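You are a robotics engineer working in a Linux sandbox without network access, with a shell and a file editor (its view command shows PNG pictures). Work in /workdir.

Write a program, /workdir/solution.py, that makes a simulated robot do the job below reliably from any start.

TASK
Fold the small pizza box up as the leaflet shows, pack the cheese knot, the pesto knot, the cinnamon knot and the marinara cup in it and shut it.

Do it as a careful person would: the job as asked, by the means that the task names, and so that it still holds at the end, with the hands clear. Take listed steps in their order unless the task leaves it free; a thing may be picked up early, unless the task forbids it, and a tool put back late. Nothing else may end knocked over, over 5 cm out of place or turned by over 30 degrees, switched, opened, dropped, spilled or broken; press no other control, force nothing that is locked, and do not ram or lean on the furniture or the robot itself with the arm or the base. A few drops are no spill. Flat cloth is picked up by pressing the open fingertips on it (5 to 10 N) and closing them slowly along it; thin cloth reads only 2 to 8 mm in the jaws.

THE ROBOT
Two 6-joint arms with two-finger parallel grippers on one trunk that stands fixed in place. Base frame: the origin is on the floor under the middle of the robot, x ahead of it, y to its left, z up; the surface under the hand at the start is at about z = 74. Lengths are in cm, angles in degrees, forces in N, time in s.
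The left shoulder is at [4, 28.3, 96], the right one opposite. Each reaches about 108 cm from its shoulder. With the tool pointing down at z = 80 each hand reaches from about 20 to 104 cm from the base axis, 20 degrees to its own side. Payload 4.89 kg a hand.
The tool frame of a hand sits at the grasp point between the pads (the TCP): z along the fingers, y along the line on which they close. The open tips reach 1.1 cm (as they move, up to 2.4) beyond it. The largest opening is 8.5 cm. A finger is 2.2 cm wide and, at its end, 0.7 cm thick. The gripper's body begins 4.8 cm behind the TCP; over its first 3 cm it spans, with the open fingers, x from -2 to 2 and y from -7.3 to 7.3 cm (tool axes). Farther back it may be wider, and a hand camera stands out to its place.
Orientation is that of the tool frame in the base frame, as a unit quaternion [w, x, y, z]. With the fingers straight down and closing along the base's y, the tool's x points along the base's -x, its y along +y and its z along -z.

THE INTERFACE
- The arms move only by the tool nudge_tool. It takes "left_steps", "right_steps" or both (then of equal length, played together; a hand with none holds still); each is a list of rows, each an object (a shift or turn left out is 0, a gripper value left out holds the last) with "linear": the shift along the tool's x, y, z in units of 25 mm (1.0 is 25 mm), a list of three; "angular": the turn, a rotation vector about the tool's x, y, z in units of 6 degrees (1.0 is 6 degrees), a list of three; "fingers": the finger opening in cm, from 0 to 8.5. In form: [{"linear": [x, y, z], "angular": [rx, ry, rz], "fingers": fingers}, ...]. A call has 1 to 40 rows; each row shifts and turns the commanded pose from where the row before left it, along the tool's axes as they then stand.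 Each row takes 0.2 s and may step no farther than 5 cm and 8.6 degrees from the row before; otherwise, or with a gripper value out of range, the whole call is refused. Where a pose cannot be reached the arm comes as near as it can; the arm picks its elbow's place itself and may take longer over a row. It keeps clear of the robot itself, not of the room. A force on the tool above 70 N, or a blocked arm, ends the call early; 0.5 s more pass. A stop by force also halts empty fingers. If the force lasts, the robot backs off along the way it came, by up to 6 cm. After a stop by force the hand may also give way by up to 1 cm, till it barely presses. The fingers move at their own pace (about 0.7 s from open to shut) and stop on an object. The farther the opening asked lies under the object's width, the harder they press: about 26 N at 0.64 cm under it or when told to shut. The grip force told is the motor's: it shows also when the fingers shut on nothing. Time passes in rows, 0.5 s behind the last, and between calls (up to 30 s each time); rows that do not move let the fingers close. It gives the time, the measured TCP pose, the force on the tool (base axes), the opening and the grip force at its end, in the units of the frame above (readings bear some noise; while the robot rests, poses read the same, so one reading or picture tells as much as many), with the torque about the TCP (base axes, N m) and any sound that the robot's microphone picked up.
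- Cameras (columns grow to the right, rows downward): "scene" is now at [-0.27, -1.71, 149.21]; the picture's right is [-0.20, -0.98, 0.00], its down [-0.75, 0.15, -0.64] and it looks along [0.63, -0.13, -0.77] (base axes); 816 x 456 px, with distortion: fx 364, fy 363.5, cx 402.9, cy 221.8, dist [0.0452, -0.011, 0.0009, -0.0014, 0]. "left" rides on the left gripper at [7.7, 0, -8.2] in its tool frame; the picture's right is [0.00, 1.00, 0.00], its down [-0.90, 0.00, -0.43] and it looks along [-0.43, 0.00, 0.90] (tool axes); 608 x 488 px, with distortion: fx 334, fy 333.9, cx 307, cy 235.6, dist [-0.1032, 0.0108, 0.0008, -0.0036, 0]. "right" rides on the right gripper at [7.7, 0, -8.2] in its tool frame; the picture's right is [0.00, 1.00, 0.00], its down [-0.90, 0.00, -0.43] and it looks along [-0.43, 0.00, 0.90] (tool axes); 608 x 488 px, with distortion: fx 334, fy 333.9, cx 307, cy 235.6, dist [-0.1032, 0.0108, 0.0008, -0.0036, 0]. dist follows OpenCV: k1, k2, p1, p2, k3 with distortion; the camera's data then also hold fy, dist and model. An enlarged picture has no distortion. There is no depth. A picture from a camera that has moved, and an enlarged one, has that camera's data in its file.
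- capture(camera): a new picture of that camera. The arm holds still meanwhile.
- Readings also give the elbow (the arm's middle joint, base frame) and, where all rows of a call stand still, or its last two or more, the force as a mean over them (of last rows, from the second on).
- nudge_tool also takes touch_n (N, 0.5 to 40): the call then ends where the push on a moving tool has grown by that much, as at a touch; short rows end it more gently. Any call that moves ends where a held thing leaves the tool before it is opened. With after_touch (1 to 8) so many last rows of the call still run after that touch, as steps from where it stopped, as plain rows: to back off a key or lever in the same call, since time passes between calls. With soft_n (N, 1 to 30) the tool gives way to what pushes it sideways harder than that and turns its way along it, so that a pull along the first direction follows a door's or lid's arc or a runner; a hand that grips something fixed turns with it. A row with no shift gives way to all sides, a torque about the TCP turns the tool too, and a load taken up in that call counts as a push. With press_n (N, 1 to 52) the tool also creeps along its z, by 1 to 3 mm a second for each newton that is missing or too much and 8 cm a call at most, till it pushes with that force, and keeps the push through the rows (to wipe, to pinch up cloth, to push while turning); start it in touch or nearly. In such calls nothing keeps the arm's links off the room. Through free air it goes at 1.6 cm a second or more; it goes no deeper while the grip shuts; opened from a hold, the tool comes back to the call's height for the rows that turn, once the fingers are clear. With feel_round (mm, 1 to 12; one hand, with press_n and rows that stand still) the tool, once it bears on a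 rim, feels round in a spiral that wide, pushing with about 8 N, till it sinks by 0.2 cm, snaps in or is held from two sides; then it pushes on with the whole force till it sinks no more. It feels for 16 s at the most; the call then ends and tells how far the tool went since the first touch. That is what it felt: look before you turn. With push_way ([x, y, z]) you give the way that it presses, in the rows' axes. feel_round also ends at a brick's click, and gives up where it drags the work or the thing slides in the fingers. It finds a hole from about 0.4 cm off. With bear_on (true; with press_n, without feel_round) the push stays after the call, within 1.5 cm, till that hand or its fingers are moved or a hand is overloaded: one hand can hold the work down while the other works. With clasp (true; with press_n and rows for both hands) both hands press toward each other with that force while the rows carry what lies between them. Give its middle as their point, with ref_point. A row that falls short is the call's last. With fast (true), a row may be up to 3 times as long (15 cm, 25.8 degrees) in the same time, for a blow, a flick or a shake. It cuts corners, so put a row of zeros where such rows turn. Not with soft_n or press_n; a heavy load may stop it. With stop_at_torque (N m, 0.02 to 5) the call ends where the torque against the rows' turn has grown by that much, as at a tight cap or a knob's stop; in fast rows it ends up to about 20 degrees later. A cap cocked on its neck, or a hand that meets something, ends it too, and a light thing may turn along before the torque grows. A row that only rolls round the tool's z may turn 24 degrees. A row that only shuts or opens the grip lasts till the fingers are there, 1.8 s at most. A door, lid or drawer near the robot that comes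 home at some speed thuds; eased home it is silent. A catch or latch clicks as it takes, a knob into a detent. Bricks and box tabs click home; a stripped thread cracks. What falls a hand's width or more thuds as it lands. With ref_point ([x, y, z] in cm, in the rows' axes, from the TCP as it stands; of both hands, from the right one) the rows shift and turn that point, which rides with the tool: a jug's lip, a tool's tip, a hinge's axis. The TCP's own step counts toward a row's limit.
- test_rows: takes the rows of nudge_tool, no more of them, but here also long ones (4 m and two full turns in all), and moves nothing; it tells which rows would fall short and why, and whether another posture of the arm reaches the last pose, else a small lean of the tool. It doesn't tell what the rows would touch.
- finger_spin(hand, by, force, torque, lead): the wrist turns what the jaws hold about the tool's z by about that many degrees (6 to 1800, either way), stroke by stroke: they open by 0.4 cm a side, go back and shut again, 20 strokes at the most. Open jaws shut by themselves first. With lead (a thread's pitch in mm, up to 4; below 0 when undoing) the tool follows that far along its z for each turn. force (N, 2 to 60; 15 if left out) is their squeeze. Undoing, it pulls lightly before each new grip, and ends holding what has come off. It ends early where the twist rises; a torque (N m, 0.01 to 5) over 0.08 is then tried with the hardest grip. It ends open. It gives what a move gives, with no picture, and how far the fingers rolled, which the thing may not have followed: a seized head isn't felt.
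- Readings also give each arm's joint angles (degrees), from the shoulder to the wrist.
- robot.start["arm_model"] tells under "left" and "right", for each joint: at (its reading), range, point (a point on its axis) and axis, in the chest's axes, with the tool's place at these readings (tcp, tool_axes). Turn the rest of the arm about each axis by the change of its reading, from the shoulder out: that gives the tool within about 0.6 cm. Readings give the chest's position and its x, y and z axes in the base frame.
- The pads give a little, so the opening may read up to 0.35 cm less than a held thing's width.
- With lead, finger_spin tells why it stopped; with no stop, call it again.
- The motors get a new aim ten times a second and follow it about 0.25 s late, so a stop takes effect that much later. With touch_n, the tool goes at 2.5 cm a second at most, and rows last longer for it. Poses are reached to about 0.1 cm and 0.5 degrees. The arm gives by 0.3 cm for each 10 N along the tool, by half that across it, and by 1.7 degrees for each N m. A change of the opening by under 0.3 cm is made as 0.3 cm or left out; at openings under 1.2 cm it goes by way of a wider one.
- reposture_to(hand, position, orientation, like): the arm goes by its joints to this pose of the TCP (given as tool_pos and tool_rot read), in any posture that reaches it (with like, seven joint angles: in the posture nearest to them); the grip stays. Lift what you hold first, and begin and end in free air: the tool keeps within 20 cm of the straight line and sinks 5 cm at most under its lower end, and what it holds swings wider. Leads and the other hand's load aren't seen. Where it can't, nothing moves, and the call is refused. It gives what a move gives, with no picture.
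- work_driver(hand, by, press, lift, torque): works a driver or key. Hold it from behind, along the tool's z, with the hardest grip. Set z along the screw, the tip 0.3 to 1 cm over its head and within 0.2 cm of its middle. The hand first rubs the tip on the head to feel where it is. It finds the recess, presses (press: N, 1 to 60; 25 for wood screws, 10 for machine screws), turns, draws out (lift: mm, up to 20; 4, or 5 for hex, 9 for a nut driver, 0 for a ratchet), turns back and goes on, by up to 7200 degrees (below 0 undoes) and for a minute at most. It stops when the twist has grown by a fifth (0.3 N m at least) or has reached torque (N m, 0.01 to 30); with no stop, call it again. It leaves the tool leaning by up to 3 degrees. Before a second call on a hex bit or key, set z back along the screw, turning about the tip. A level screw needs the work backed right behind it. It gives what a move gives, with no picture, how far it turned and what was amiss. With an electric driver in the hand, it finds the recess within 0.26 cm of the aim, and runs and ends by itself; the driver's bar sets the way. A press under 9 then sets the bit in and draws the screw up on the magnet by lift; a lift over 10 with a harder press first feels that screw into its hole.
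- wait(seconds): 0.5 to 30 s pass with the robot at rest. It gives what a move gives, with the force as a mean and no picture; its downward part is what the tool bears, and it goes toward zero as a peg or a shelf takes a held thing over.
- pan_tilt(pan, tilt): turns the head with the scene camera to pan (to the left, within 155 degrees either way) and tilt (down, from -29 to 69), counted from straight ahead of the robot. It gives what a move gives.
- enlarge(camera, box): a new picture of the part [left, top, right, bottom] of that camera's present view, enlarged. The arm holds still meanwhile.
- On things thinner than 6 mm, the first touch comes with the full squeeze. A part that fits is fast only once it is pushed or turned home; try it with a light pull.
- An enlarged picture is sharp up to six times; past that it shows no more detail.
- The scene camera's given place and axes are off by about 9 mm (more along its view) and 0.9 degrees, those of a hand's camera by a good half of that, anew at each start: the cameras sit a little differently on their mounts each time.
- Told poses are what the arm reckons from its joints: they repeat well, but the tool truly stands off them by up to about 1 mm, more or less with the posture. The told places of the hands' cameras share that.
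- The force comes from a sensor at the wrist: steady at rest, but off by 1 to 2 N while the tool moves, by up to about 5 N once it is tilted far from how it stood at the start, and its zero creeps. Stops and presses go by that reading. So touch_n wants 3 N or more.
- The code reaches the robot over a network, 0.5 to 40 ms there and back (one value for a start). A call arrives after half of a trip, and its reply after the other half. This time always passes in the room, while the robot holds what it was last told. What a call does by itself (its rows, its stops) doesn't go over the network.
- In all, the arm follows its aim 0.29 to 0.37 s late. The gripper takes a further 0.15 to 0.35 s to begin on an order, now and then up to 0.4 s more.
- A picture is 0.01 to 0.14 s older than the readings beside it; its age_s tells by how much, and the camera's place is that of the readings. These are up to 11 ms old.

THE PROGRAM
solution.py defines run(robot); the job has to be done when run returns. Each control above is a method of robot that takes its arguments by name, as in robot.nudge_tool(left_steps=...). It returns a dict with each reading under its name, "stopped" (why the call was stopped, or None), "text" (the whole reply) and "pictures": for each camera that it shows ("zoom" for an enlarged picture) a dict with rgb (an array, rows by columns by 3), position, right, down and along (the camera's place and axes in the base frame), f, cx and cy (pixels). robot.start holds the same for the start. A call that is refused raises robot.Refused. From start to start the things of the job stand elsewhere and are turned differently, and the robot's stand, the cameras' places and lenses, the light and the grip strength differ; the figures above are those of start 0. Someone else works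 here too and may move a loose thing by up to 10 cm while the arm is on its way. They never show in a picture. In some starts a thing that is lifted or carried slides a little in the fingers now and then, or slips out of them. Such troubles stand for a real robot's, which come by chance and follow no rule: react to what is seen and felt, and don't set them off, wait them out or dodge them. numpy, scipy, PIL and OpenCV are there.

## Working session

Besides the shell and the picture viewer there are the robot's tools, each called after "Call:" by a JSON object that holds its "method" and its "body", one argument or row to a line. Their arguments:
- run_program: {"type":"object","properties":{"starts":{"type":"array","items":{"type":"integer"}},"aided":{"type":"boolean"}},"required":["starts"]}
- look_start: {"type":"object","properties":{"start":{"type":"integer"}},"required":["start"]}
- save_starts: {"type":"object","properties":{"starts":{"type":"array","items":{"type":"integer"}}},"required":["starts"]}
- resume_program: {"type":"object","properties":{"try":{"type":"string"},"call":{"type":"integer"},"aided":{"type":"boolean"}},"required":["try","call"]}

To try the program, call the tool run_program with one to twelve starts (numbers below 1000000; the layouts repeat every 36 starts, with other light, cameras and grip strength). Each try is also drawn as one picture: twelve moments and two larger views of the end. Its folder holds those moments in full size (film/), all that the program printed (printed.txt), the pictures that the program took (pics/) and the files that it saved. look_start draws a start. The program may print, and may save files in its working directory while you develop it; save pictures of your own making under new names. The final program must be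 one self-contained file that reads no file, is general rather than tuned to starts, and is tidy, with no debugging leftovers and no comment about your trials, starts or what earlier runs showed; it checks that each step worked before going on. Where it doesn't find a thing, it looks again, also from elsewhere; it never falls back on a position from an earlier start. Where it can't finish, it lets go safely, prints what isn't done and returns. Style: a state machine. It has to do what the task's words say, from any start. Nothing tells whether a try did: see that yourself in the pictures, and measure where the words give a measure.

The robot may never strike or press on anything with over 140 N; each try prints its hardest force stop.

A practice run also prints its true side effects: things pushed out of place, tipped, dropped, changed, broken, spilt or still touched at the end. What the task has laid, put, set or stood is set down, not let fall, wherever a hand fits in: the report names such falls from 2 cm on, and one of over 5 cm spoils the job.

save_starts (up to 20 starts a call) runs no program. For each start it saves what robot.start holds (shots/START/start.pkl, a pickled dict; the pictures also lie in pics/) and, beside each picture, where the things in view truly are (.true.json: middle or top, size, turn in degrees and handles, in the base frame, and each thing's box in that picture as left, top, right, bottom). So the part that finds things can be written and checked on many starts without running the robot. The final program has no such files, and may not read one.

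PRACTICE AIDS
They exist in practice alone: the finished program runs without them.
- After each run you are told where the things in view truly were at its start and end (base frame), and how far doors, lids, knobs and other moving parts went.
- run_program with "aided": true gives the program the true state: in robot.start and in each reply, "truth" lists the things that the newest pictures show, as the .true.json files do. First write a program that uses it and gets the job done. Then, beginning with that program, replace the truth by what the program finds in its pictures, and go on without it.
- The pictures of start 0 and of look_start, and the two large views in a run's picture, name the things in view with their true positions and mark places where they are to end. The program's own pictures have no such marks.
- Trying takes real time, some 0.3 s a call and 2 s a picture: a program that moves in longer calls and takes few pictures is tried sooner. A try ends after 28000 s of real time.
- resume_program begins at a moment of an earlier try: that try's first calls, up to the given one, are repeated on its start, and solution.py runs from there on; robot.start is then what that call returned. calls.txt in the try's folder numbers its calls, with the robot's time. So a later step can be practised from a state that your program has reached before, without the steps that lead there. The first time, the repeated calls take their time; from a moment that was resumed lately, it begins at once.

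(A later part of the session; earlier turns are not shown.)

```bash
cd /workdir; cat src/e_plan.py
```

```text
# ---------------------------------------------------------------------------------- planning

SIDES = ('right side', 'left side')
EARS = ('right front ear', 'left front ear', 'right back ear', 'left back ear')
FRONT = ('front wall', 'wall top', 'inner wall')
WINGS = ('right wing', 'left wing')
WALLED = dict.fromkeys(SIDES + EARS + FRONT, 90)
FOLDED = {**WALLED, **dict.fromkeys(WINGS, 92), 'flap': 68}
OVERFOLD = {**dict.fromkeys(SIDES + EARS, 166), **dict.fromkeys(WINGS, 161), 'flap': 124}
BULKY = [6, 7, 9, 10, 12, 16, 19, 21, 24]
HOVER = 12.0
SLOTS = A([(3.4, 3.6), (-3.4, 3.6), (3.4, -3.2), (-3.4, -3.2)])

Stance = namedtuple('Stance', 'margin worker work hold')
Reach = namedtuple('Reach', 'margin hand first then')


def hovering(tip, R=down(0)):
    """Where a fingertip waits before it comes down along its own axis."""
    return tip + R[:, 2] / R[2, 2] * max(HOVER - tip[2], 5)


def width(name):
    """How far a panel reaches out from its crease."""
    panel = BLANK[name]
    return ((panel.outline - panel.hinge) @ heading(panel.out)).max()


def rate_poses(room, hand, p, R, opening=0):
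    """The margin that each row of tool poses leaves an arm, and the arm's shape at each pose."""
    q, slack = ARMS[hand].solve(p, R)
    margin = np.where(abs(np.diff(q[..., 5])).max(-1, initial=0) > 180, -9, slack.min(-1))
    balls = np.zeros(p.shape[:-1] + (len(RADII), 3))
    reached = margin > 0
    if reached.any():
        balls[reached] = ARMS[hand].balls(q[reached], opening)
        margin[reached] = np.minimum(margin[reached], room.clearance(balls[reached]).min(-1))
    return margin, balls


class Ways:
    """Several ways for one hand to do its part, each a row of (fingertip, orientation)."""

    def __init__(self, ways, costs=None, opening=0):
        self.ways, self.opening = ways, opening
        self.costs = np.zeros(len(ways)) if costs is None else A(costs)
        self.R = A([[R for _, R in way] for way in ways])
        self.p = A([[tip for tip, _ in way] for way in ways], float) - self.R[..., 2] * TIP

    def rate(self, room, hand, box):
        return rate_poses(room, hand, box.world(self.p), box.axes @ self.R, self.opening)


def holds(points, states, leans=(20, 30, 42)):
    """Ways to press a closed, leaning hand on one of the points, clear of the box in all states."""
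    ways, costs = [], []
    for point in points:
        for lean in leans:
            for toward in range(0, 360, 30):
                for spin in (180, 0):
                    R = down(toward + spin, lean, toward)
                    tip = A(point, float) + UP * 1.1 * sin(lean)
                    ways.append([(tip, R), (hovering(tip, R), R)])
                    costs.append(0.03 * lean + 0.1 * norm(A(point) - points[0]))
    found = Ways(ways)
    balls = hand_balls(found.p[:, 0], found.R[:, 0])[:, 2:] + UP * TABLE
    gap = np.min([Box(folds=state).distance(balls) for state in states] + [balls[..., 2] - TABLE], 0)
    gap = (gap - HAND_BALLS[2:, 3]).min(1)
    keep = np.flatnonzero(gap > 0.6)
    return Ways([ways[k] for k in keep], [costs[k] + max(0, 1.5 - gap[k]) for k in keep])


class Task:
    """A step for two hands: one works while the other holds the box down.

    `support` lists (x, y, depth): points that have to lie so far inside the table's edge.
    The last `alone` poses of the working hand come after the holding hand has left.
    """

    def __init__(self, name, state, work, hold, support, alone=0):
        self.name, self.state, self.work, self.hold = name, state, work, hold
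        self.support, self.together = A(support, float), work.p.shape[1] - alone
        self.outline = Box(folds=state).outline()

    def margin(self, room, box):
        return self.stance(room, box).margin

    def stance(self, room, box):
        """The best choice of hands and ways with the box where it is."""
        best = Stance(-9, None, None, None)
        room_left = (room.lookup(box.world(self.support * (1, 1, 0)))[0] - self.support[:, 2]).min()
        room_left = min(room_left, room.lookup(box.world(self.outline))[1:].min() + 0.5, 3)
        top = -np.inf
        for hand in HANDS if room_left > 0 else ():
            work, working = self.work.rate(room, hand, box)
            if work.max() <= 0:
                continue
            hold, holding = self.hold.rate(room, OTHER[hand], box)
            ways, usable = np.flatnonzero(work > 0), np.flatnonzero(hold > 0)
            if not len(usable):
                continue
            margins = np.minimum(np.minimum(work[ways, None], hold[usable]), room_left)
            costs = self.work.costs[ways, None] + self.hold.costs[usable]
            rough = ball_gap(working[ways, None, self.together - 1], holding[usable, 0], BULKY)
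            margins = np.minimum(margins, rough - 1)
            for k in np.argsort(-worth(margins, costs), axis=None)[:16]:
                i, j = np.unravel_index(k, margins.shape)
                if worth(margins[i, j], costs[i, j]) <= top:
                    break
                poses, holder = working[ways[i], :self.together], holding[usable[j]]
                margin = min(margins[i, j], ball_gap(poses, holder[0]).min() - 1,
                             ball_gap(poses[[0, -1]], holder[1]).min() - 1)
                if worth(margin, costs[i, j]) > top:
                    top = worth(margin, costs[i, j])
                    best = Stance(margin, hand, self.work.ways[ways[i]], self.hold.ways[usable[j]][0])
        return best


def worth(margin, cost):
    return margin + 2 * np.minimum(margin, 1.5) - 0.5 * cost


def over_path(name, top, shift):
    """A fingertip's way from a panel's free edge up and over its crease, drifting along the crease."""
    panel, reach, path = BLANK[name], width(name), []
    for fold in np.linspace(10, top, 26):
        if fold < 90:
            early = max(0, 1 - fold / 57)
            out, up = reach * cos(fold) - 0.8 * early, max(0.1, reach * sin(fold) - 1.2 + 0.6 * early)
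        else:
            out, up = (reach - 1.2) * cos(fold), (reach - 1.2) * sin(fold) + CARD / 2 * (1 - cos(fold))
        path.append(panel.hinge * (1, 1, 0) + heading(panel.out) * (out + CARD / 2 * sin(fold) + 1.1)
                    + heading(panel.out + 90) * shift + UP * up)
    return path


def flap_task(name, state, done, points, shifts):
    """Folding up a panel that lies flat on the table."""
    panel, top = BLANK[name], OVERFOLD[name]
    start, ways = panel.hinge * (1, 1, 0) + heading(panel.out) * (width(name) + 2), []
    for shift in shifts:
        over = over_path(name, top, shift)
        ways += [[(tip, down(panel.out + spin)) for tip in (hovering(start), start, over[12], over[-1])]
                 for spin in (0, 180)]
    work = Ways(ways, np.repeat(np.abs(shifts), 2) * 0.1)
    hold = holds([(*point, CARD) for point in points], [done, {**done, name: top}])
    return Task(name, state, work, hold, [(*start[:2], 2), (*points[0], 4), (0, 3, 6)])


def ear_path(name, R, top):
    """A fingertip's sweep round an ear's upright crease."""
    sx, sy = np.sign(BLANK[name].hinge[:2])
    path = []
    for fold in np.r_[-50, np.linspace(-30, top, 19)]:
        along, behind = A([-sx * sin(fold), sy * cos(fold), 0]), A([sx * cos(fold), sy * sin(fold), 0])
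        finger = CARD / 2 + 1.1 * abs(R[:, 0] @ behind) + 0.7 * abs(R[:, 1] @ behind)
        path.append(A([sx * 9.15, sy * 9.35, 2.2]) + 3.8 * along + behind * (finger + max(0, -fold) / 23))
    return path


def ear_task(name):
    ways = []
    for yaw in (0, 90, 180, 270):
        path = ear_path(name, down(yaw), OVERFOLD[name])
        ways.append([(tip, down(yaw)) for tip in [hovering(path[0])] + path[::6] + [hovering(path[8])]])
    state, (sx, sy) = dict.fromkeys(SIDES, 90), np.sign(BLANK[name].hinge[:2])
    hold = holds([(-x * sx, -y * sy, CARD) for x, y in ((0, 1), (3, 4))],
                 [{**state, **dict.fromkeys(EARS, fold)} for fold in (0, 95)])
    return Task(name, state, Ways(ways), hold, [(0, 0, 7), (0, 6, 4), (0, -5, 4)])


def front_path():
    """A fingertip's way that stands the front wall up and tips its inner wall over, level."""
    path = []
    for fold in range(6, 91, 4):
        early = max(0, 1 - fold / 69)
        path.append(A([0, -10.75 - 10.5 * cos(fold) - CARD / 2 * sin(fold) + 0.8 * early,
                       min(8.2, 10.5 * sin(fold) - 2.3 + 1.3 * early)]))
    for tilt in range(10, 91, 10):
        crease = A([0, -9.65 + 0.75 * sin(tilt / 2), 5.2 + 0.75 * cos(tilt / 2)])
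        path.append(crease + rot(X, -tilt) @ (0, -CARD / 2, 3.3) - 1.1 * cos(tilt) * Y)
    return path


def wall_pinch(lean, y, z):
    """Tip, tilt and opening with one finger on the front wall's top edge and one's end at y, z."""
    tilt, inner = rot(X, -lean), A([0, y, z])
    opening = (inner - (0, -9.8, 5.35)) @ tilt[:, 1]
    return inner - tilt[:, 1] * opening / 2 - tilt[:, 2] * (TIP - tip_length(opening)), tilt, opening


def front_task():
    ways = []
    for yaw in (90, 270):
        for spin in (90, -90):
            first, then = down(yaw), down(yaw + spin)
            ways.append([((0, -22, HOVER), first), ((0, -22, 0), first), ((0, -10.5, 9), first),
                         ((0, -5.6, 5.7), first), ((0, -5.6, 5.7), down(yaw + spin / 2)),
                         ((0, -5.6, 5.7), then), ((0, -8.5, 2.6), then),
                         ((0, -9.5, 2), rot(X, -30) @ then), ((0, -9.2, HOVER), then)])
    state = dict.fromkeys(SIDES + EARS, 93)
    hold = holds([(0, 6, CARD), (0, 4, CARD), (0, 8, CARD)], [state])
    return Task('front', state, Ways(ways, opening=3), hold, [(0, -22, 2), (0, 6, 4), (0, -5, 6)], alone=2)


def lid_point(wall, lid, along=18.35):
    """A point on the lid's middle line, for folds of the back wall and of the lid."""
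    return A([0, 9.65 + 5.1 * cos(wall) + along * cos(wall + lid),
              CARD / 2 + 5.1 * sin(wall) + along * sin(wall + lid)])


def lid_arc(swing):
    """Where an upright fingertip stands behind the lid's edge to swing it up so far."""
    edge = lid_point(swing, 0)
    return edge + 1.25 * Y - UP * min(edge[2] - 0.5, np.interp(swing, [10, 45, 90], [3.5, 2.8, 3.8]))


def lid_push(swing):
    """Where the fingertip bears on the lid once the back wall stands and the lid swings on."""
    lean = np.interp(swing, [90, 130], [0, 20])
    touch = lid_point(90, swing - 90, np.interp(swing, [100, 145], [15.5, 8.5]))
    off = CARD / 2 + 1.1 * abs(sin(swing + lean))
    return touch + off * A([0, sin(swing), -cos(swing)]), down(90, lean, 90)


def flap_grip(swing, yaw):
    """Where the fingers hold the lid's flap while they lift the lid so far."""
    tilt = rot(X, 0.62 * swing)
    return lid_point(0.62 * swing, 0.38 * swing) + 1.8 * tilt[:, 2], tilt @ down(yaw)


BEHIND_LID = A([0, 36.2, 0.6])
BACK_PUSH = down(90, 35, 90)
TUCK = down(-90, 25, -90)
ON_TABLE = [(x, y, 0) for x in (-9, 9) for y in (-9.5, 9.5)]


def lift_task():
    ways = [[(hovering(tip), R), (tip, R), flap_grip(30, yaw), flap_grip(60, yaw)]
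            for yaw in (0, 180) for tip, R in [flap_grip(0, yaw)]]
    hold = holds([(0, -1, CARD), (0, 2, CARD)], [FOLDED, {**FOLDED, 'back wall': 40, 'lid': 25}])
    return Task('lift', FOLDED, Ways(ways, opening=4), hold, [(0, 0, 7), (0, 14, 2)])


def raise_task():
    way = [(tip, down(90)) for tip in (BEHIND_LID + 18 * UP, BEHIND_LID, lid_arc(45), lid_arc(90))]
    way += [(tip, BACK_PUSH) for tip in ((0, 13.9, 18), (0, 10.6, 4.5), (0, 24, 12), (0, 26, 22))]
    hold = holds([(0, -1, CARD), (0, -3, CARD)], [FOLDED, {**FOLDED, 'back wall': 60, 'lid': 40},
                                                 {**FOLDED, 'back wall': 90, 'lid': 10}])
    return Task('raise', FOLDED, Ways([way]), hold, [(0, 0, 7), (0, 9, 2)])


def shut_task():
    way = [(tip, down(90)) for tip in (BEHIND_LID + 22 * UP, BEHIND_LID, lid_arc(45), lid_arc(90))]
    way += [lid_push(swing) for swing in (128, 150, 180)]
    hold = Ways([[(A([0, -9.3, 6.0]), TUCK), (A([0, -16, 14.0]), TUCK)]])
    return Task('shut', {**FOLDED, 'back wall': 25, 'lid': 5}, Ways([way]), hold, ON_TABLE)


def carry_path(box, source, target):
    """Where a carried thing's underside goes: low over the table and just over the box's wall."""
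    line = np.linspace(source, target, 2 + int(norm(target - source) / 2))
    heights = np.arange(4.0, 26, 0.5)
    rim = A([(2.6 * cos(a), 2.6 * sin(a), z) for a in range(0, 360, 45) for z in (0, 1.5, 3)])
    points = np.dstack(np.broadcast_arrays(line[:, :1], line[:, 1:], TABLE + heights))
    clear = box.distance(points[:, :, None] + rim).min(2) > 1.0
    clear &= box.distance(points + 10 * UP) > 6.5
    lowest = heights[np.where(clear.all(1), 0, np.minimum(len(heights) - clear[:, ::-1].argmin(1), len(heights) - 1))]
    return np.c_[line, TABLE + ndimage.maximum_filter1d(lowest, 3)]


class Packing:
    """The step that puts one thing into its slot; `places` tells where all the things are."""

    def __init__(self, name, slot, places):
        self.name, self.slot, self.places = name, slot, places

    def yaws(self, room, box):
        """The turns of the hand at which the open fingers come down clear of everything else."""
        place = self.places[self.name]
        others = A([other for name, other in self.places.items() if name != self.name])
        yaws = azimuth(others[norm(others - place).argmin()] - place) + np.arange(0, 360, 22.5)
        fingers = A([hand_balls(A([*place, TABLE + 3]), down(yaw), 7)[:8] for yaw in yaws])
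        gaps = np.min([norm(fingers[:, :2, None, :2] - others).min((1, 2)) - 3.6,
                       abs(room.lookup(fingers[:, :2])[2] + 1).min(1) + 0.3,
                       (box.distance(fingers) - RADII[:8]).min(1)], 0)
        return yaws[gaps > min(gaps.max(), 2) - 0.3]

    def reach(self, room, box):
        """The best hand, with its turns for taking the thing and for setting it down."""
        place, target = self.places[self.name], box.world([*self.slot, 0])[:2]
        pairs = A([(yaw, yaw + wrap(box.pose[2] + 45 + 90 * k - yaw))
                   for yaw in self.yaws(room, box) for k in range(4)])
        pairs = pairs[abs(pairs[:, 1] - pairs[:, 0]) <= 70]
        p = A([[*place, TABLE + 13], [*place, TABLE + 9], [*(place + target) / 2, TABLE + 9],
               [*target, TABLE + 13], [*target, TABLE + 3]])
        R = A([[down(first)] * 2 + [down((first + then) / 2)] + [down(then)] * 2 for first, then in pairs])
        best = Reach(-9, None, None, None)
        for hand in HANDS:
            margin, balls = rate_poses(room, hand, np.broadcast_to(p, R.shape[:-1]), R, 6)
            if margin.max() > 0:
                margin = np.minimum(margin, (box.distance(balls) - RADII)[..., 4:].min((1, 2)) + 1)
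                margin = np.minimum(margin, 3) - abs(pairs[:, 1] - pairs[:, 0]) / 500
                if margin.max() > best.margin:
                    best = Reach(margin.max(), hand, *pairs[margin.argmax()])
        return best

    def margin(self, room, box):
        if box.folds['back wall'] < 5:
            box = box.folded({**FOLDED, 'back wall': 30, 'lid': 12})
        line = np.linspace([*self.places[self.name], TABLE + 10], box.world([*self.slot, 10]), 20)
        margin = min(room.lookup(box.world(ON_TABLE))[0].min(),
                     box.distance(line).min() - 2, box.distance(line + 6 * UP).min() - 6)
        return min(margin, self.reach(room, box).margin) if margin > 0 else margin


def make_tasks(places):
    """All steps in their order, as groups whose members may come in any order."""
    sides = [flap_task(name, {}, dict.fromkeys(SIDES, 90), [(-2.5 * sx, y) for y in (0, -3, 3)], (0, -5, 5))
             for name, sx in zip(SIDES, (1, -1))]
    wings = [flap_task(name, WALLED, FOLDED, [(-3 * sx, y) for y in (25.5, 22, 29)], (0, -3.5, 3.5))
             for name, sx in zip(WINGS, (1, -1))]
    flap = flap_task('flap', {**FOLDED, 'flap': 0}, FOLDED, [(0, 22), (0, 19)], (0, -4, 4))
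    return [sides, [ear_task(name) for name in EARS], [front_task()], wings + [flap], [lift_task()],
            [raise_task()], *([Packing(name, slot, places)] for name, slot in zip(THINGS, SLOTS)), [shut_task()]]


class Moves:
    """The poses to which the box can be slid, with the cheapest way to each."""

    def __init__(self, room, box, turning):
        steps = [np.arange(-24, 25) * 3.0, np.arange(-33, 34) * 3.0, np.arange(36 if turning else 1) * 10.0]
        poses = box.pose + np.stack(np.meshgrid(*steps, indexing='ij'), -1)
        here = np.ravel_multi_index((24, 33, 0), poses.shape[:3])
        self.poses = poses.reshape(-1, 3)
        outline = box.outline()
        hull = outline[cv2.convexHull(outline[:, :2].astype(np.float32), returnPoints=False)[:, 0]]
        outline = np.concatenate([hull + (np.roll(hull, 1, 0) - hull) * k / 3 for k in range(3)])
        free = np.full(len(self.poses), -9.0)
        near = room.lookup(self.poses)[0] > 4
        near &= np.min([norm(self.poses[:, :2] - arm.base[:2]) for arm in ARMS.values()], 0) < 92
        near[here] = True
        for yaw in np.unique(self.poses[:, 2]):
            pick = np.flatnonzero(near & (self.poses[:, 2] == yaw))
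            points = self.poses[pick, None] * (1, 1, 0) + np.r_[[(0, 5, 0)], outline] @ rot(UP, yaw).T
            inside, tall, low = room.lookup(points)
            free[pick] = np.min([inside[:, 0] - 5, tall.min(1), low.min(1), points[..., 0].min(1) - 16], 0)
        usable = (free >= min(1.5, free[here] - 0.1)).reshape(poses.shape[:3])
        index = np.arange(usable.size).reshape(usable.shape)
        links = []
        for step in A(list(np.ndindex(3, 3, 3 if turning else 1))) - (1, 1, turning):
            both = usable & np.roll(usable, step, (0, 1, 2))
            ends = index[both], np.roll(index, step, (0, 1, 2))[both]
            links.append((*ends, norm(step * (3, 3, 2.5)) * (1 + np.maximum(0, 3 - free[ends[1]])) + 1e-3))
        starts, ends, costs = (np.concatenate(each) for each in zip(*links))
        self.costs, self.before = dijkstra(sparse.csr_matrix((costs, (starts, ends)), (usable.size,) * 2),
                                           indices=here, return_predecessors=True)
        self.coarse = (np.indices(usable.shape).sum(0) % 2 == 0) & (index % usable.shape[2] % 2 == 0)
        self.coarse = (self.coarse & (np.indices(usable.shape)[0] % 2 == 0)).ravel()

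    def best(self, box, demands):
        """The way to the nearest pose that suits the first demand and as many next ones as may be."""
        reachable = np.flatnonzero(np.isfinite(self.costs))
        reachable = reachable[np.argsort(self.costs[reachable])]
        for nodes in (reachable[self.coarse[reachable]], reachable[~self.coarse[reachable]]):
            margins = A([demands[0](box.at(self.poses[node])) for node in nodes])
            if (margins > 1.5).any():
                break
        if not (margins > 0.7).any():
            return None
        keep = margins >= min(1.5, margins.max())
        nodes, margins = nodes[keep][:150], margins[keep][:150]
        for demand in demands[1:]:
            more = np.minimum(margins, [demand(box.at(self.poses[node])) for node in nodes])
            if not (more > 1.2).any():
                break
            nodes, margins = nodes[more > 1.2], more[more > 1.2]
        path = [nodes[(self.costs[nodes] - 12 * margins).argmin()]]
        while self.before[path[-1]] >= 0:
            path.append(self.before[path[-1]])
        path = self.poses[path[::-1]]
        path[:, 2] = np.unwrap(path[:, 2], period=360)
        return path


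def sliding_grips(box):
    """Where a hand may take the box to slide it, as (fingertip, orientation, cost)."""
    walls = [(A([9.15 * sx, y, 3]), 90, X) for name, sx in zip(SIDES, (1, -1)) if box.folds[name] > 70
             for y in (0, -3)]
    walls += [(A([x, -9.25, 3]), 0, Y) for x in (0, -3, 3) if box.folds['inner wall'] > 70]
    if walls:
        return [(tip, rot(across, lean) @ down(yaw + spin), abs(lean) / 20 + abs(tip[:2]).min() / 10)
                for tip, yaw, across in walls for spin in (0, 180) for lean in (0, -25, 25)]
    return [(A([0, 6, CARD + 1.1 * sin(lean)]), down(toward + 180, lean, toward), lean / 20)
            for lean in (0, 20, 40) for toward in range(0, 360, 30)]


def plan_slide(room, box, path):
    """The hand and grip that follow most of a path of box poses, and the tool's poses along it."""
    axes = A([rot(UP, yaw) for yaw in path[:, 2]])
    origins = np.c_[path[:, :2], np.full(len(path), TABLE)]
    best = (0, None, None, None)
    for tip, R, cost in sliding_grips(box):
        p = origins + axes @ (tip - R[:, 2] * TIP)
        if (box.distance(hand_balls(p[0], axes[0] @ R, 3)) - HAND_BALLS[:, 3])[4:].min() < 0.5:
            continue
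        for hand in HANDS:
            margin, _ = rate_poses(room, hand, np.stack([p, p - 10 * axes @ R[:, 2]], 1),
                                   np.stack([axes @ R] * 2, 1), 3)
            roll = ARMS[hand].solve(p, axes @ R)[0][:, 5]
            fine = (margin > 0.7) & (abs(np.diff(roll, prepend=roll[0])) < 90)
            count = np.argmin(np.r_[fine, False])
            if count > 1 and count - cost + min(margin[:count].min(), 3) / 3 > best[0]:
                best = (count - cost + min(margin[:count].min(), 3) / 3, hand, p[:count], axes[:count] @ R)
    return best[1:]
```

```bash
cd /workdir; cat src/f_move.py
```

```text
# ------------------------------------------------------------------------------------ moving

Pose = namedtuple('Pose', 'p R fingers', defaults=[None])
PARKING = [(x, y, z) for x, y in ((44, 28), (38, 50), (55, 50), (24, 70), (45, 76), (48, 5), (68, 30))
           for z in (112, 124)]


def shifted(pose, by):
    return pose._replace(p=pose.p + by)


def stepped(start, way, step, turn):
    """The poses of a way, with more put in between where a step would be too long."""
    poses = []
    for pose in way:
        spin = Rotation.from_matrix(start.R.T @ pose.R).as_rotvec(degrees=True)
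        count = int(max(norm(pose.p - start.p) / step, norm(spin) / turn) - 1e-6) + 1
        poses += [Pose(start.p + (pose.p - start.p) * k / count,
                       start.R @ rot(unit(spin), norm(spin) * k / count), pose.fingers)
                  for k in range(1, count + 1)]
        start = pose
    return poses


def row_between(a, b):
    spin = Rotation.from_matrix(a.R.T @ b.R).as_rotvec(degrees=True)
    row = {'linear': np.round(a.R.T @ (b.p - a.p) / 2.5, 5).tolist(),
           'angular': np.round(spin / 6, 5).tolist()}
    return row if b.fingers is None else {**row, 'fingers': float(b.fingers)}


def joined(postures):
    """Joint angles along straight legs between postures, about 2 degrees apart."""
    return np.concatenate([np.linspace(a, b, 2 + int(abs(b - a).max() / 2))
                           for a, b in zip(postures, postures[1:])])


class Motion:
    """Moves the arms, keeping them clear of the room, the box and each other."""

    def __init__(self, robot):
        self.robot, self.reading = robot, robot.start
        self.aim = {hand: self.pose(hand) for hand in HANDS}
        self.room, self.box = Room(), Box()
        self.random = np.random.default_rng(0)

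    def read(self, hand, what):
        return A(self.reading[f'{hand}_{what}'], float)

    def pose(self, hand):
        turn = Rotation.from_quat(np.roll(self.read(hand, 'tool_rot'), -1))
        return Pose(self.read(hand, 'tool_pos'), turn.as_matrix())

    def tip(self, hand):
        """Where the closed fingertips are, in the box frame."""
        pose = self.pose(hand)
        return self.box.local(pose.p + pose.R[:, 2] * TIP)

    def joints(self, hand):
        return ARMS[hand].solve(*self.pose(hand)[:2])[0]

    def shape(self, hand):
        return ARMS[hand].balls(self.joints(hand), self.read(hand, 'opening'))

    def at(self, tip, R, fingers=None):
        """The pose that puts the closed fingertips at a point of the box frame."""
        R = self.box.axes @ R
        return Pose(self.box.world(tip) - R[:, 2] * TIP, R, fingers)

    def settle(self, *hands):
        self.aim.update({hand: self.pose(hand) for hand in hands})

    def go_together(self, ways, step=3.0, turn=6.0, rest=0, **options):
        """Move hands through their poses, then rest for some rows. Tells if a touch ended it."""
        paths = {hand: stepped(self.aim[hand], way, step, turn) for hand, way in ways.items()}
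        count = max(map(len, paths.values())) + rest
        paths = {hand: [self.aim[hand]] + path + [path[-1]._replace(fingers=None)] * (count - len(path))
                 for hand, path in paths.items()}
        for first in range(0, count, 40):
            self.reading = self.robot.nudge_tool(**options, **{
                f'{hand}_steps': list(map(row_between, path[first:first + 40], path[first + 1:]))
                for hand, path in paths.items()})
            self.aim.update({hand: path[min(first + 40, count)]._replace(fingers=None)
                             for hand, path in paths.items()})
            stop = self.reading['stopped'] or ''
            if 'out of reach' in self.reading['text']:
                short = max(norm(self.pose(hand).p - self.aim[hand].p) for hand in ways)
                self.settle(*ways)
                if short > 1 and not stop:
                    raise Trouble('an arm fell short of its pose')
            if stop:
                self.settle(*ways)
                if 'left the tool' in stop:
                    done = first + int(re.search(r'row (\d+)', stop)[1])
                    return self.go_together({hand: path[min(done + 1, count):] for hand, path in paths.items()},
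                                            step, turn, **options)
                if 'touch_n' in options and 'changed by' in stop:
                    return True
                raise Trouble(stop)
        if 'press_n' in options:
            self.settle(*ways)
        return False

    def go(self, hand, way, **options):
        return self.go_together({hand: way}, **options)

    def stay(self, hand, fingers=None, rest=3, **options):
        """Stand still for some rows, perhaps setting the fingers."""
        self.go(hand, [self.aim[hand]._replace(fingers=fingers)], rest=rest, **options)

    def feel_along(self, hand, way, **options):
        """Move through free air with care; a touch that is met twice at one place is an obstacle."""
        met = np.inf
        while self.go(hand, way, touch_n=6, **options):
            if norm(self.aim[hand].p - met) < 0.7:
                raise Trouble('something is in the way of the fingers')
            met, way = self.aim[hand].p, way[-1:]

    def land(self, hand, pose):
        """Come down until the fingers touch, which has to be near the pose."""
        self.feel_along(hand, [shifted(pose, 1.2 * UP)])
        if not self.go(hand, [shifted(pose, -1.2 * UP)], step=0.3, touch_n=4):
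            raise Trouble('the fingers found nothing to press on')

    def pressing(self, hand, force):
        """The options of a move that pushes straight down with a force."""
        return {'press_n': force, 'push_way': (-self.aim[hand].R[2]).tolist()}

    def rise(self, hand, height=HOVER):
        """Draw a hand back along its axis until its fingertips are so high, or as far as it can go."""
        self.settle(hand)
        p, R, _ = self.aim[hand]
        way = [Pose(p + R[:, 2] / R[2, 2] * lift, R) for lift in np.arange(0.5, height - self.tip(hand)[2] + 0.5, 0.5)]
        way = [pose for pose in way if ARMS[hand].solve(pose.p, R)[1] > 0.2]
        if way:
            self.go(hand, [way[0], way[-1]], rest=1)
            self.settle(hand)

    def detours(self, hand, start, goal):
        """Rows of postures from start to goal: straight, lifted, drawn in, and then at random."""
        arm, lifted = ARMS[hand], []
        for posture in (start, goal):
            p, R, _ = arm.chain(posture)
            q, slack = arm.solve(p + np.outer([0, 6, 14, 24], UP), A([R] * 4))
            lifted.append([posture] + list(q[1:][slack[1:] > 0.5]))
        pairs = sorted(((a, b) for a in lifted[0] for b in lifted[1]),
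                       key=lambda pair: abs(pair[0] - start).max() + abs(pair[1] - goal).max())
        yield from ([start, a, b, goal] for a, b in pairs)
        drawn_in = arm.solve(arm.base + (36, 0, 22), down(180))[0]
        for share in (0.35, 0.7, 1):
            for a, b in pairs[::3]:
                pull = share * A([0, 1, 1, 1, 1, 0])
                yield [start, a, a + pull * (drawn_in - a), b + pull * (drawn_in - b), b, goal]
        for _ in range(40):
            a, b = pairs[self.random.integers(len(pairs))]
            via = (a + b) / 2 + (drawn_in - (a + b) / 2) * self.random.random() * A([0, 1, 1, 1, 1, 0])
            via += self.random.normal(size=6) * (20, 6, 6, 6, 0, 50)
            yield [start, a, np.clip(via, *(arm.LIMITS + (5, -5)).T), b, goal]

    def route(self, hand, start, goal, opening, other):
        """Joint angles along a free way between two postures, with the other arm's shape given."""
        def gaps(postures):
            balls = ARMS[hand].balls(postures, opening)
            return np.min([self.room.clearance(balls), (self.box.distance(balls) - RADII).min(-1),
                           balls[:, 0, 2] - TABLE - 6, ball_gap(balls, other) - 1], 0)

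        ends = gaps(A([start, goal])) - 0.4
        if ball_gap(ARMS[hand].balls(goal, opening), other) < 0.5:
            return None
        for postures in self.detours(hand, start, goal):
            path = joined(postures)
            along = np.r_[0, np.cumsum(abs(np.diff(path[:, :5], axis=0)).max(1))] * 0.1
            if (gaps(path) > np.minimum(np.minimum(ends[0] + along, ends[1] + along[-1] - along), 2.5)).all():
                return path
        return None

    def parkings(self, hand):
        """Postures in which an arm waits, the nearest first."""
        arm, now = ARMS[hand], self.joints(hand)
        places = A(PARKING) * (1, arm.side, 1)
        postures = arm.solve(places, A([down(180)] * len(places)))[0]
        postures[:, 5] = np.clip(now[5], -100, 100)
        return postures[np.argsort(abs(postures - now)[:, :5].max(1) + np.maximum(abs(places[:, 1]) - 60, 0))]

    def orders(self, goals, is_clear):
        """Ways to order the moves of the two arms so that each reaches its goal, the simplest first."""
        moves = list(goals.items())
        hand, other = moves[0][0], OTHER[moves[0][0]]
        if len(moves) == 2:
            ends = [moves[1]]
        else:
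            ends = [(other, q) for q in [self.joints(other), *self.parkings(other)] if is_clear(q)][:5]
        for end in ends:
            yield [end, moves[0]]
            yield [moves[0], end]
        for end in ends[:2]:
            for mine, theirs in zip(self.parkings(hand)[:6], self.parkings(other)):
                yield [(hand, mine), end, moves[0]]
                yield [(other, theirs), moves[0], end]

    def travel(self, goals, sweep=None, sight=None):
        """Bring one hand or both to their poses through free air.

        A second arm without a goal keeps off the shapes in `sweep` and out of the balls of `sight`.
        """
        def is_clear(posture):
            shape = ARMS[OTHER[hand]].balls(posture, 8.5)
            if sight is not None and (norm(shape[:, None] - sight[:, :3]) < RADII[:, None] + sight[:, 3]).any():
                return False
            return ball_gap(np.concatenate([[ARMS[hand].balls(postures[hand], 8.5)], sweep]), shape).min() > 4

        self.settle(*HANDS)
        hand = next(iter(goals))
        sweep = np.zeros((0, len(RADII), 3)) if sweep is None else sweep
        postures = {each: ARMS[each].solve(pose.p, pose.R)[0] for each, pose in goals.items()}
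        for order in self.orders(postures, is_clear):
            now, moves = {each: (self.joints(each), self.read(each, 'opening')) for each in HANDS}, []
            for mover, goal in order:
                (start, opening), other = now[mover], ARMS[OTHER[mover]].balls(*now[OTHER[mover]])
                if abs(goal - start).max() > 0.01:
                    fingers = goals[mover].fingers if mover in goals else None
                    now[mover] = goal, opening if fingers is None else fingers
                    path = self.route(mover, start, *now[mover], other)
                    if path is None:
                        break
                    moves.append((mover, path, fingers))
            else:
                for move in moves:
                    self.follow(*move)
                return
        raise Trouble('there is no free way for the arms')

    def park(self, hand, poses):
        """Take a hand away where it is near the other arm at any of that arm's coming poses."""
        arm, other = ARMS[OTHER[hand]], self.shape(OTHER[hand])
        sweep = arm.balls(A([arm.solve(pose.p, pose.R)[0] for pose in poses]), 5)
        for goal in [self.joints(hand), *self.parkings(hand)]:
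            if ball_gap(sweep, ARMS[hand].balls(goal)).min() > 3:
                path = self.route(hand, self.joints(hand), goal, 0, other)
                if path is not None:
                    return self.follow(hand, path, None)
        raise Trouble('there is no free way for the arms')

    def follow(self, hand, path, fingers):
        p, R, _ = ARMS[hand].chain(path)
        effort = np.maximum(norm(np.diff(p, axis=0)) / 4.4, A(list(map(angle_between, R, R[1:]))) / 7.8)
        effort = np.r_[0, np.cumsum(effort + 1e-6)]
        marks = np.linspace(0, effort[-1], 2 + int(effort[-1]))[1:]
        p, R, _ = ARMS[hand].chain(np.stack([np.interp(marks, effort, joint) for joint in path.T], -1))
        self.go(hand, [Pose(*pose, fingers) for pose in zip(p, R)], step=4.9, turn=8.5, rest=1)
        self.settle(hand)


class Sight(Motion):
    """Takes the hand cameras to where they see, and keeps the picture of the box up to date."""
    CAMERA, GAZE = A([7.7, 0, -8.2]), A([-0.3, 0, 0.954])

    def __init__(self, robot):
        super().__init__(robot)
        self.cameras = {hand: Camera() for hand in HANDS}
        self.locked = ()

    def picture(self, hand):
        picture = self.robot.capture(camera=hand)['pictures'][hand]
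        return View(picture, self.cameras[hand], zip(self.shape(OTHER[hand]), RADII + 0.5))

    def view_of(self, focus, distance, yaws, hands=HANDS):
        """The view, if there is one, from above a point, at the earliest of the yaws that suits."""
        options = []
        for hand in hands:
            arm, now = ARMS[hand], self.joints(hand)
            for rank, yaw in enumerate(yaws):
                for lean in (0, 12, 24, 36):
                    R = rot(heading(azimuth(arm.base - focus) + 90), lean) @ down(yaw, 17.5, yaw + 180)
                    for more in (0, 5, 10):
                        p = focus - R @ (self.GAZE * (distance + more) + self.CAMERA)
                        q, slack = arm.solve(p, R)
                        balls = arm.balls(q, 8.5)
                        if min(slack, self.room.clearance(balls), (self.box.distance(balls) - RADII).min()) > 1.5:
                            cost = 25 * rank + 12 * (lean + more) + abs(q - now).max()
                            options.append((cost, hand, Pose(p, R, 8.5)))
                            break
        if not options:
            return []
        _, hand, pose = min(options, key=lambda option: option[0])
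        eye = pose.p + pose.R @ self.CAMERA
        self.travel({hand: pose}, sight=np.linspace([*eye, 4], [*focus, 22], 6))
        return [self.picture(hand)]

    def slack_folds(self):
        """The folds that spring, with how far they may be off."""
        return {name: 3 for name, fold in self.box.folds.items() if abs(fold) > 5 and name not in self.locked}

    def locate(self, *hands):
        """Correct the box's pose from where the cameras are now."""
        box, share, _ = fit_box([self.picture(hand) for hand in hands], self.box, self.slack_folds())
        if share < 0.45 or norm((box.pose - self.box.pose) * (1, 1, 0.3)) > 1.5:
            raise Trouble('the box is not where it was')
        self.box = self.box.at(box.pose)

    def inspect(self, names=(), focus=(0, 7)):
        """Look at the box from above; find its pose anew, and how far the named panels are folded."""
        views = []
        for turns, distance in (((0, 180, 30, 210, -30, 150, 60, 240, -60, 120), 38), ((90, 270, 60, 240), 46)):
            views += self.view_of(self.box.world([*focus, 0]), distance, self.box.pose[2] + A(turns))
            box = measure_box(views, self.box, names, self.slack_folds()) if views else None
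            if box is not None:
                self.box = box
                return views
        raise Trouble('the box is not to be seen')
```

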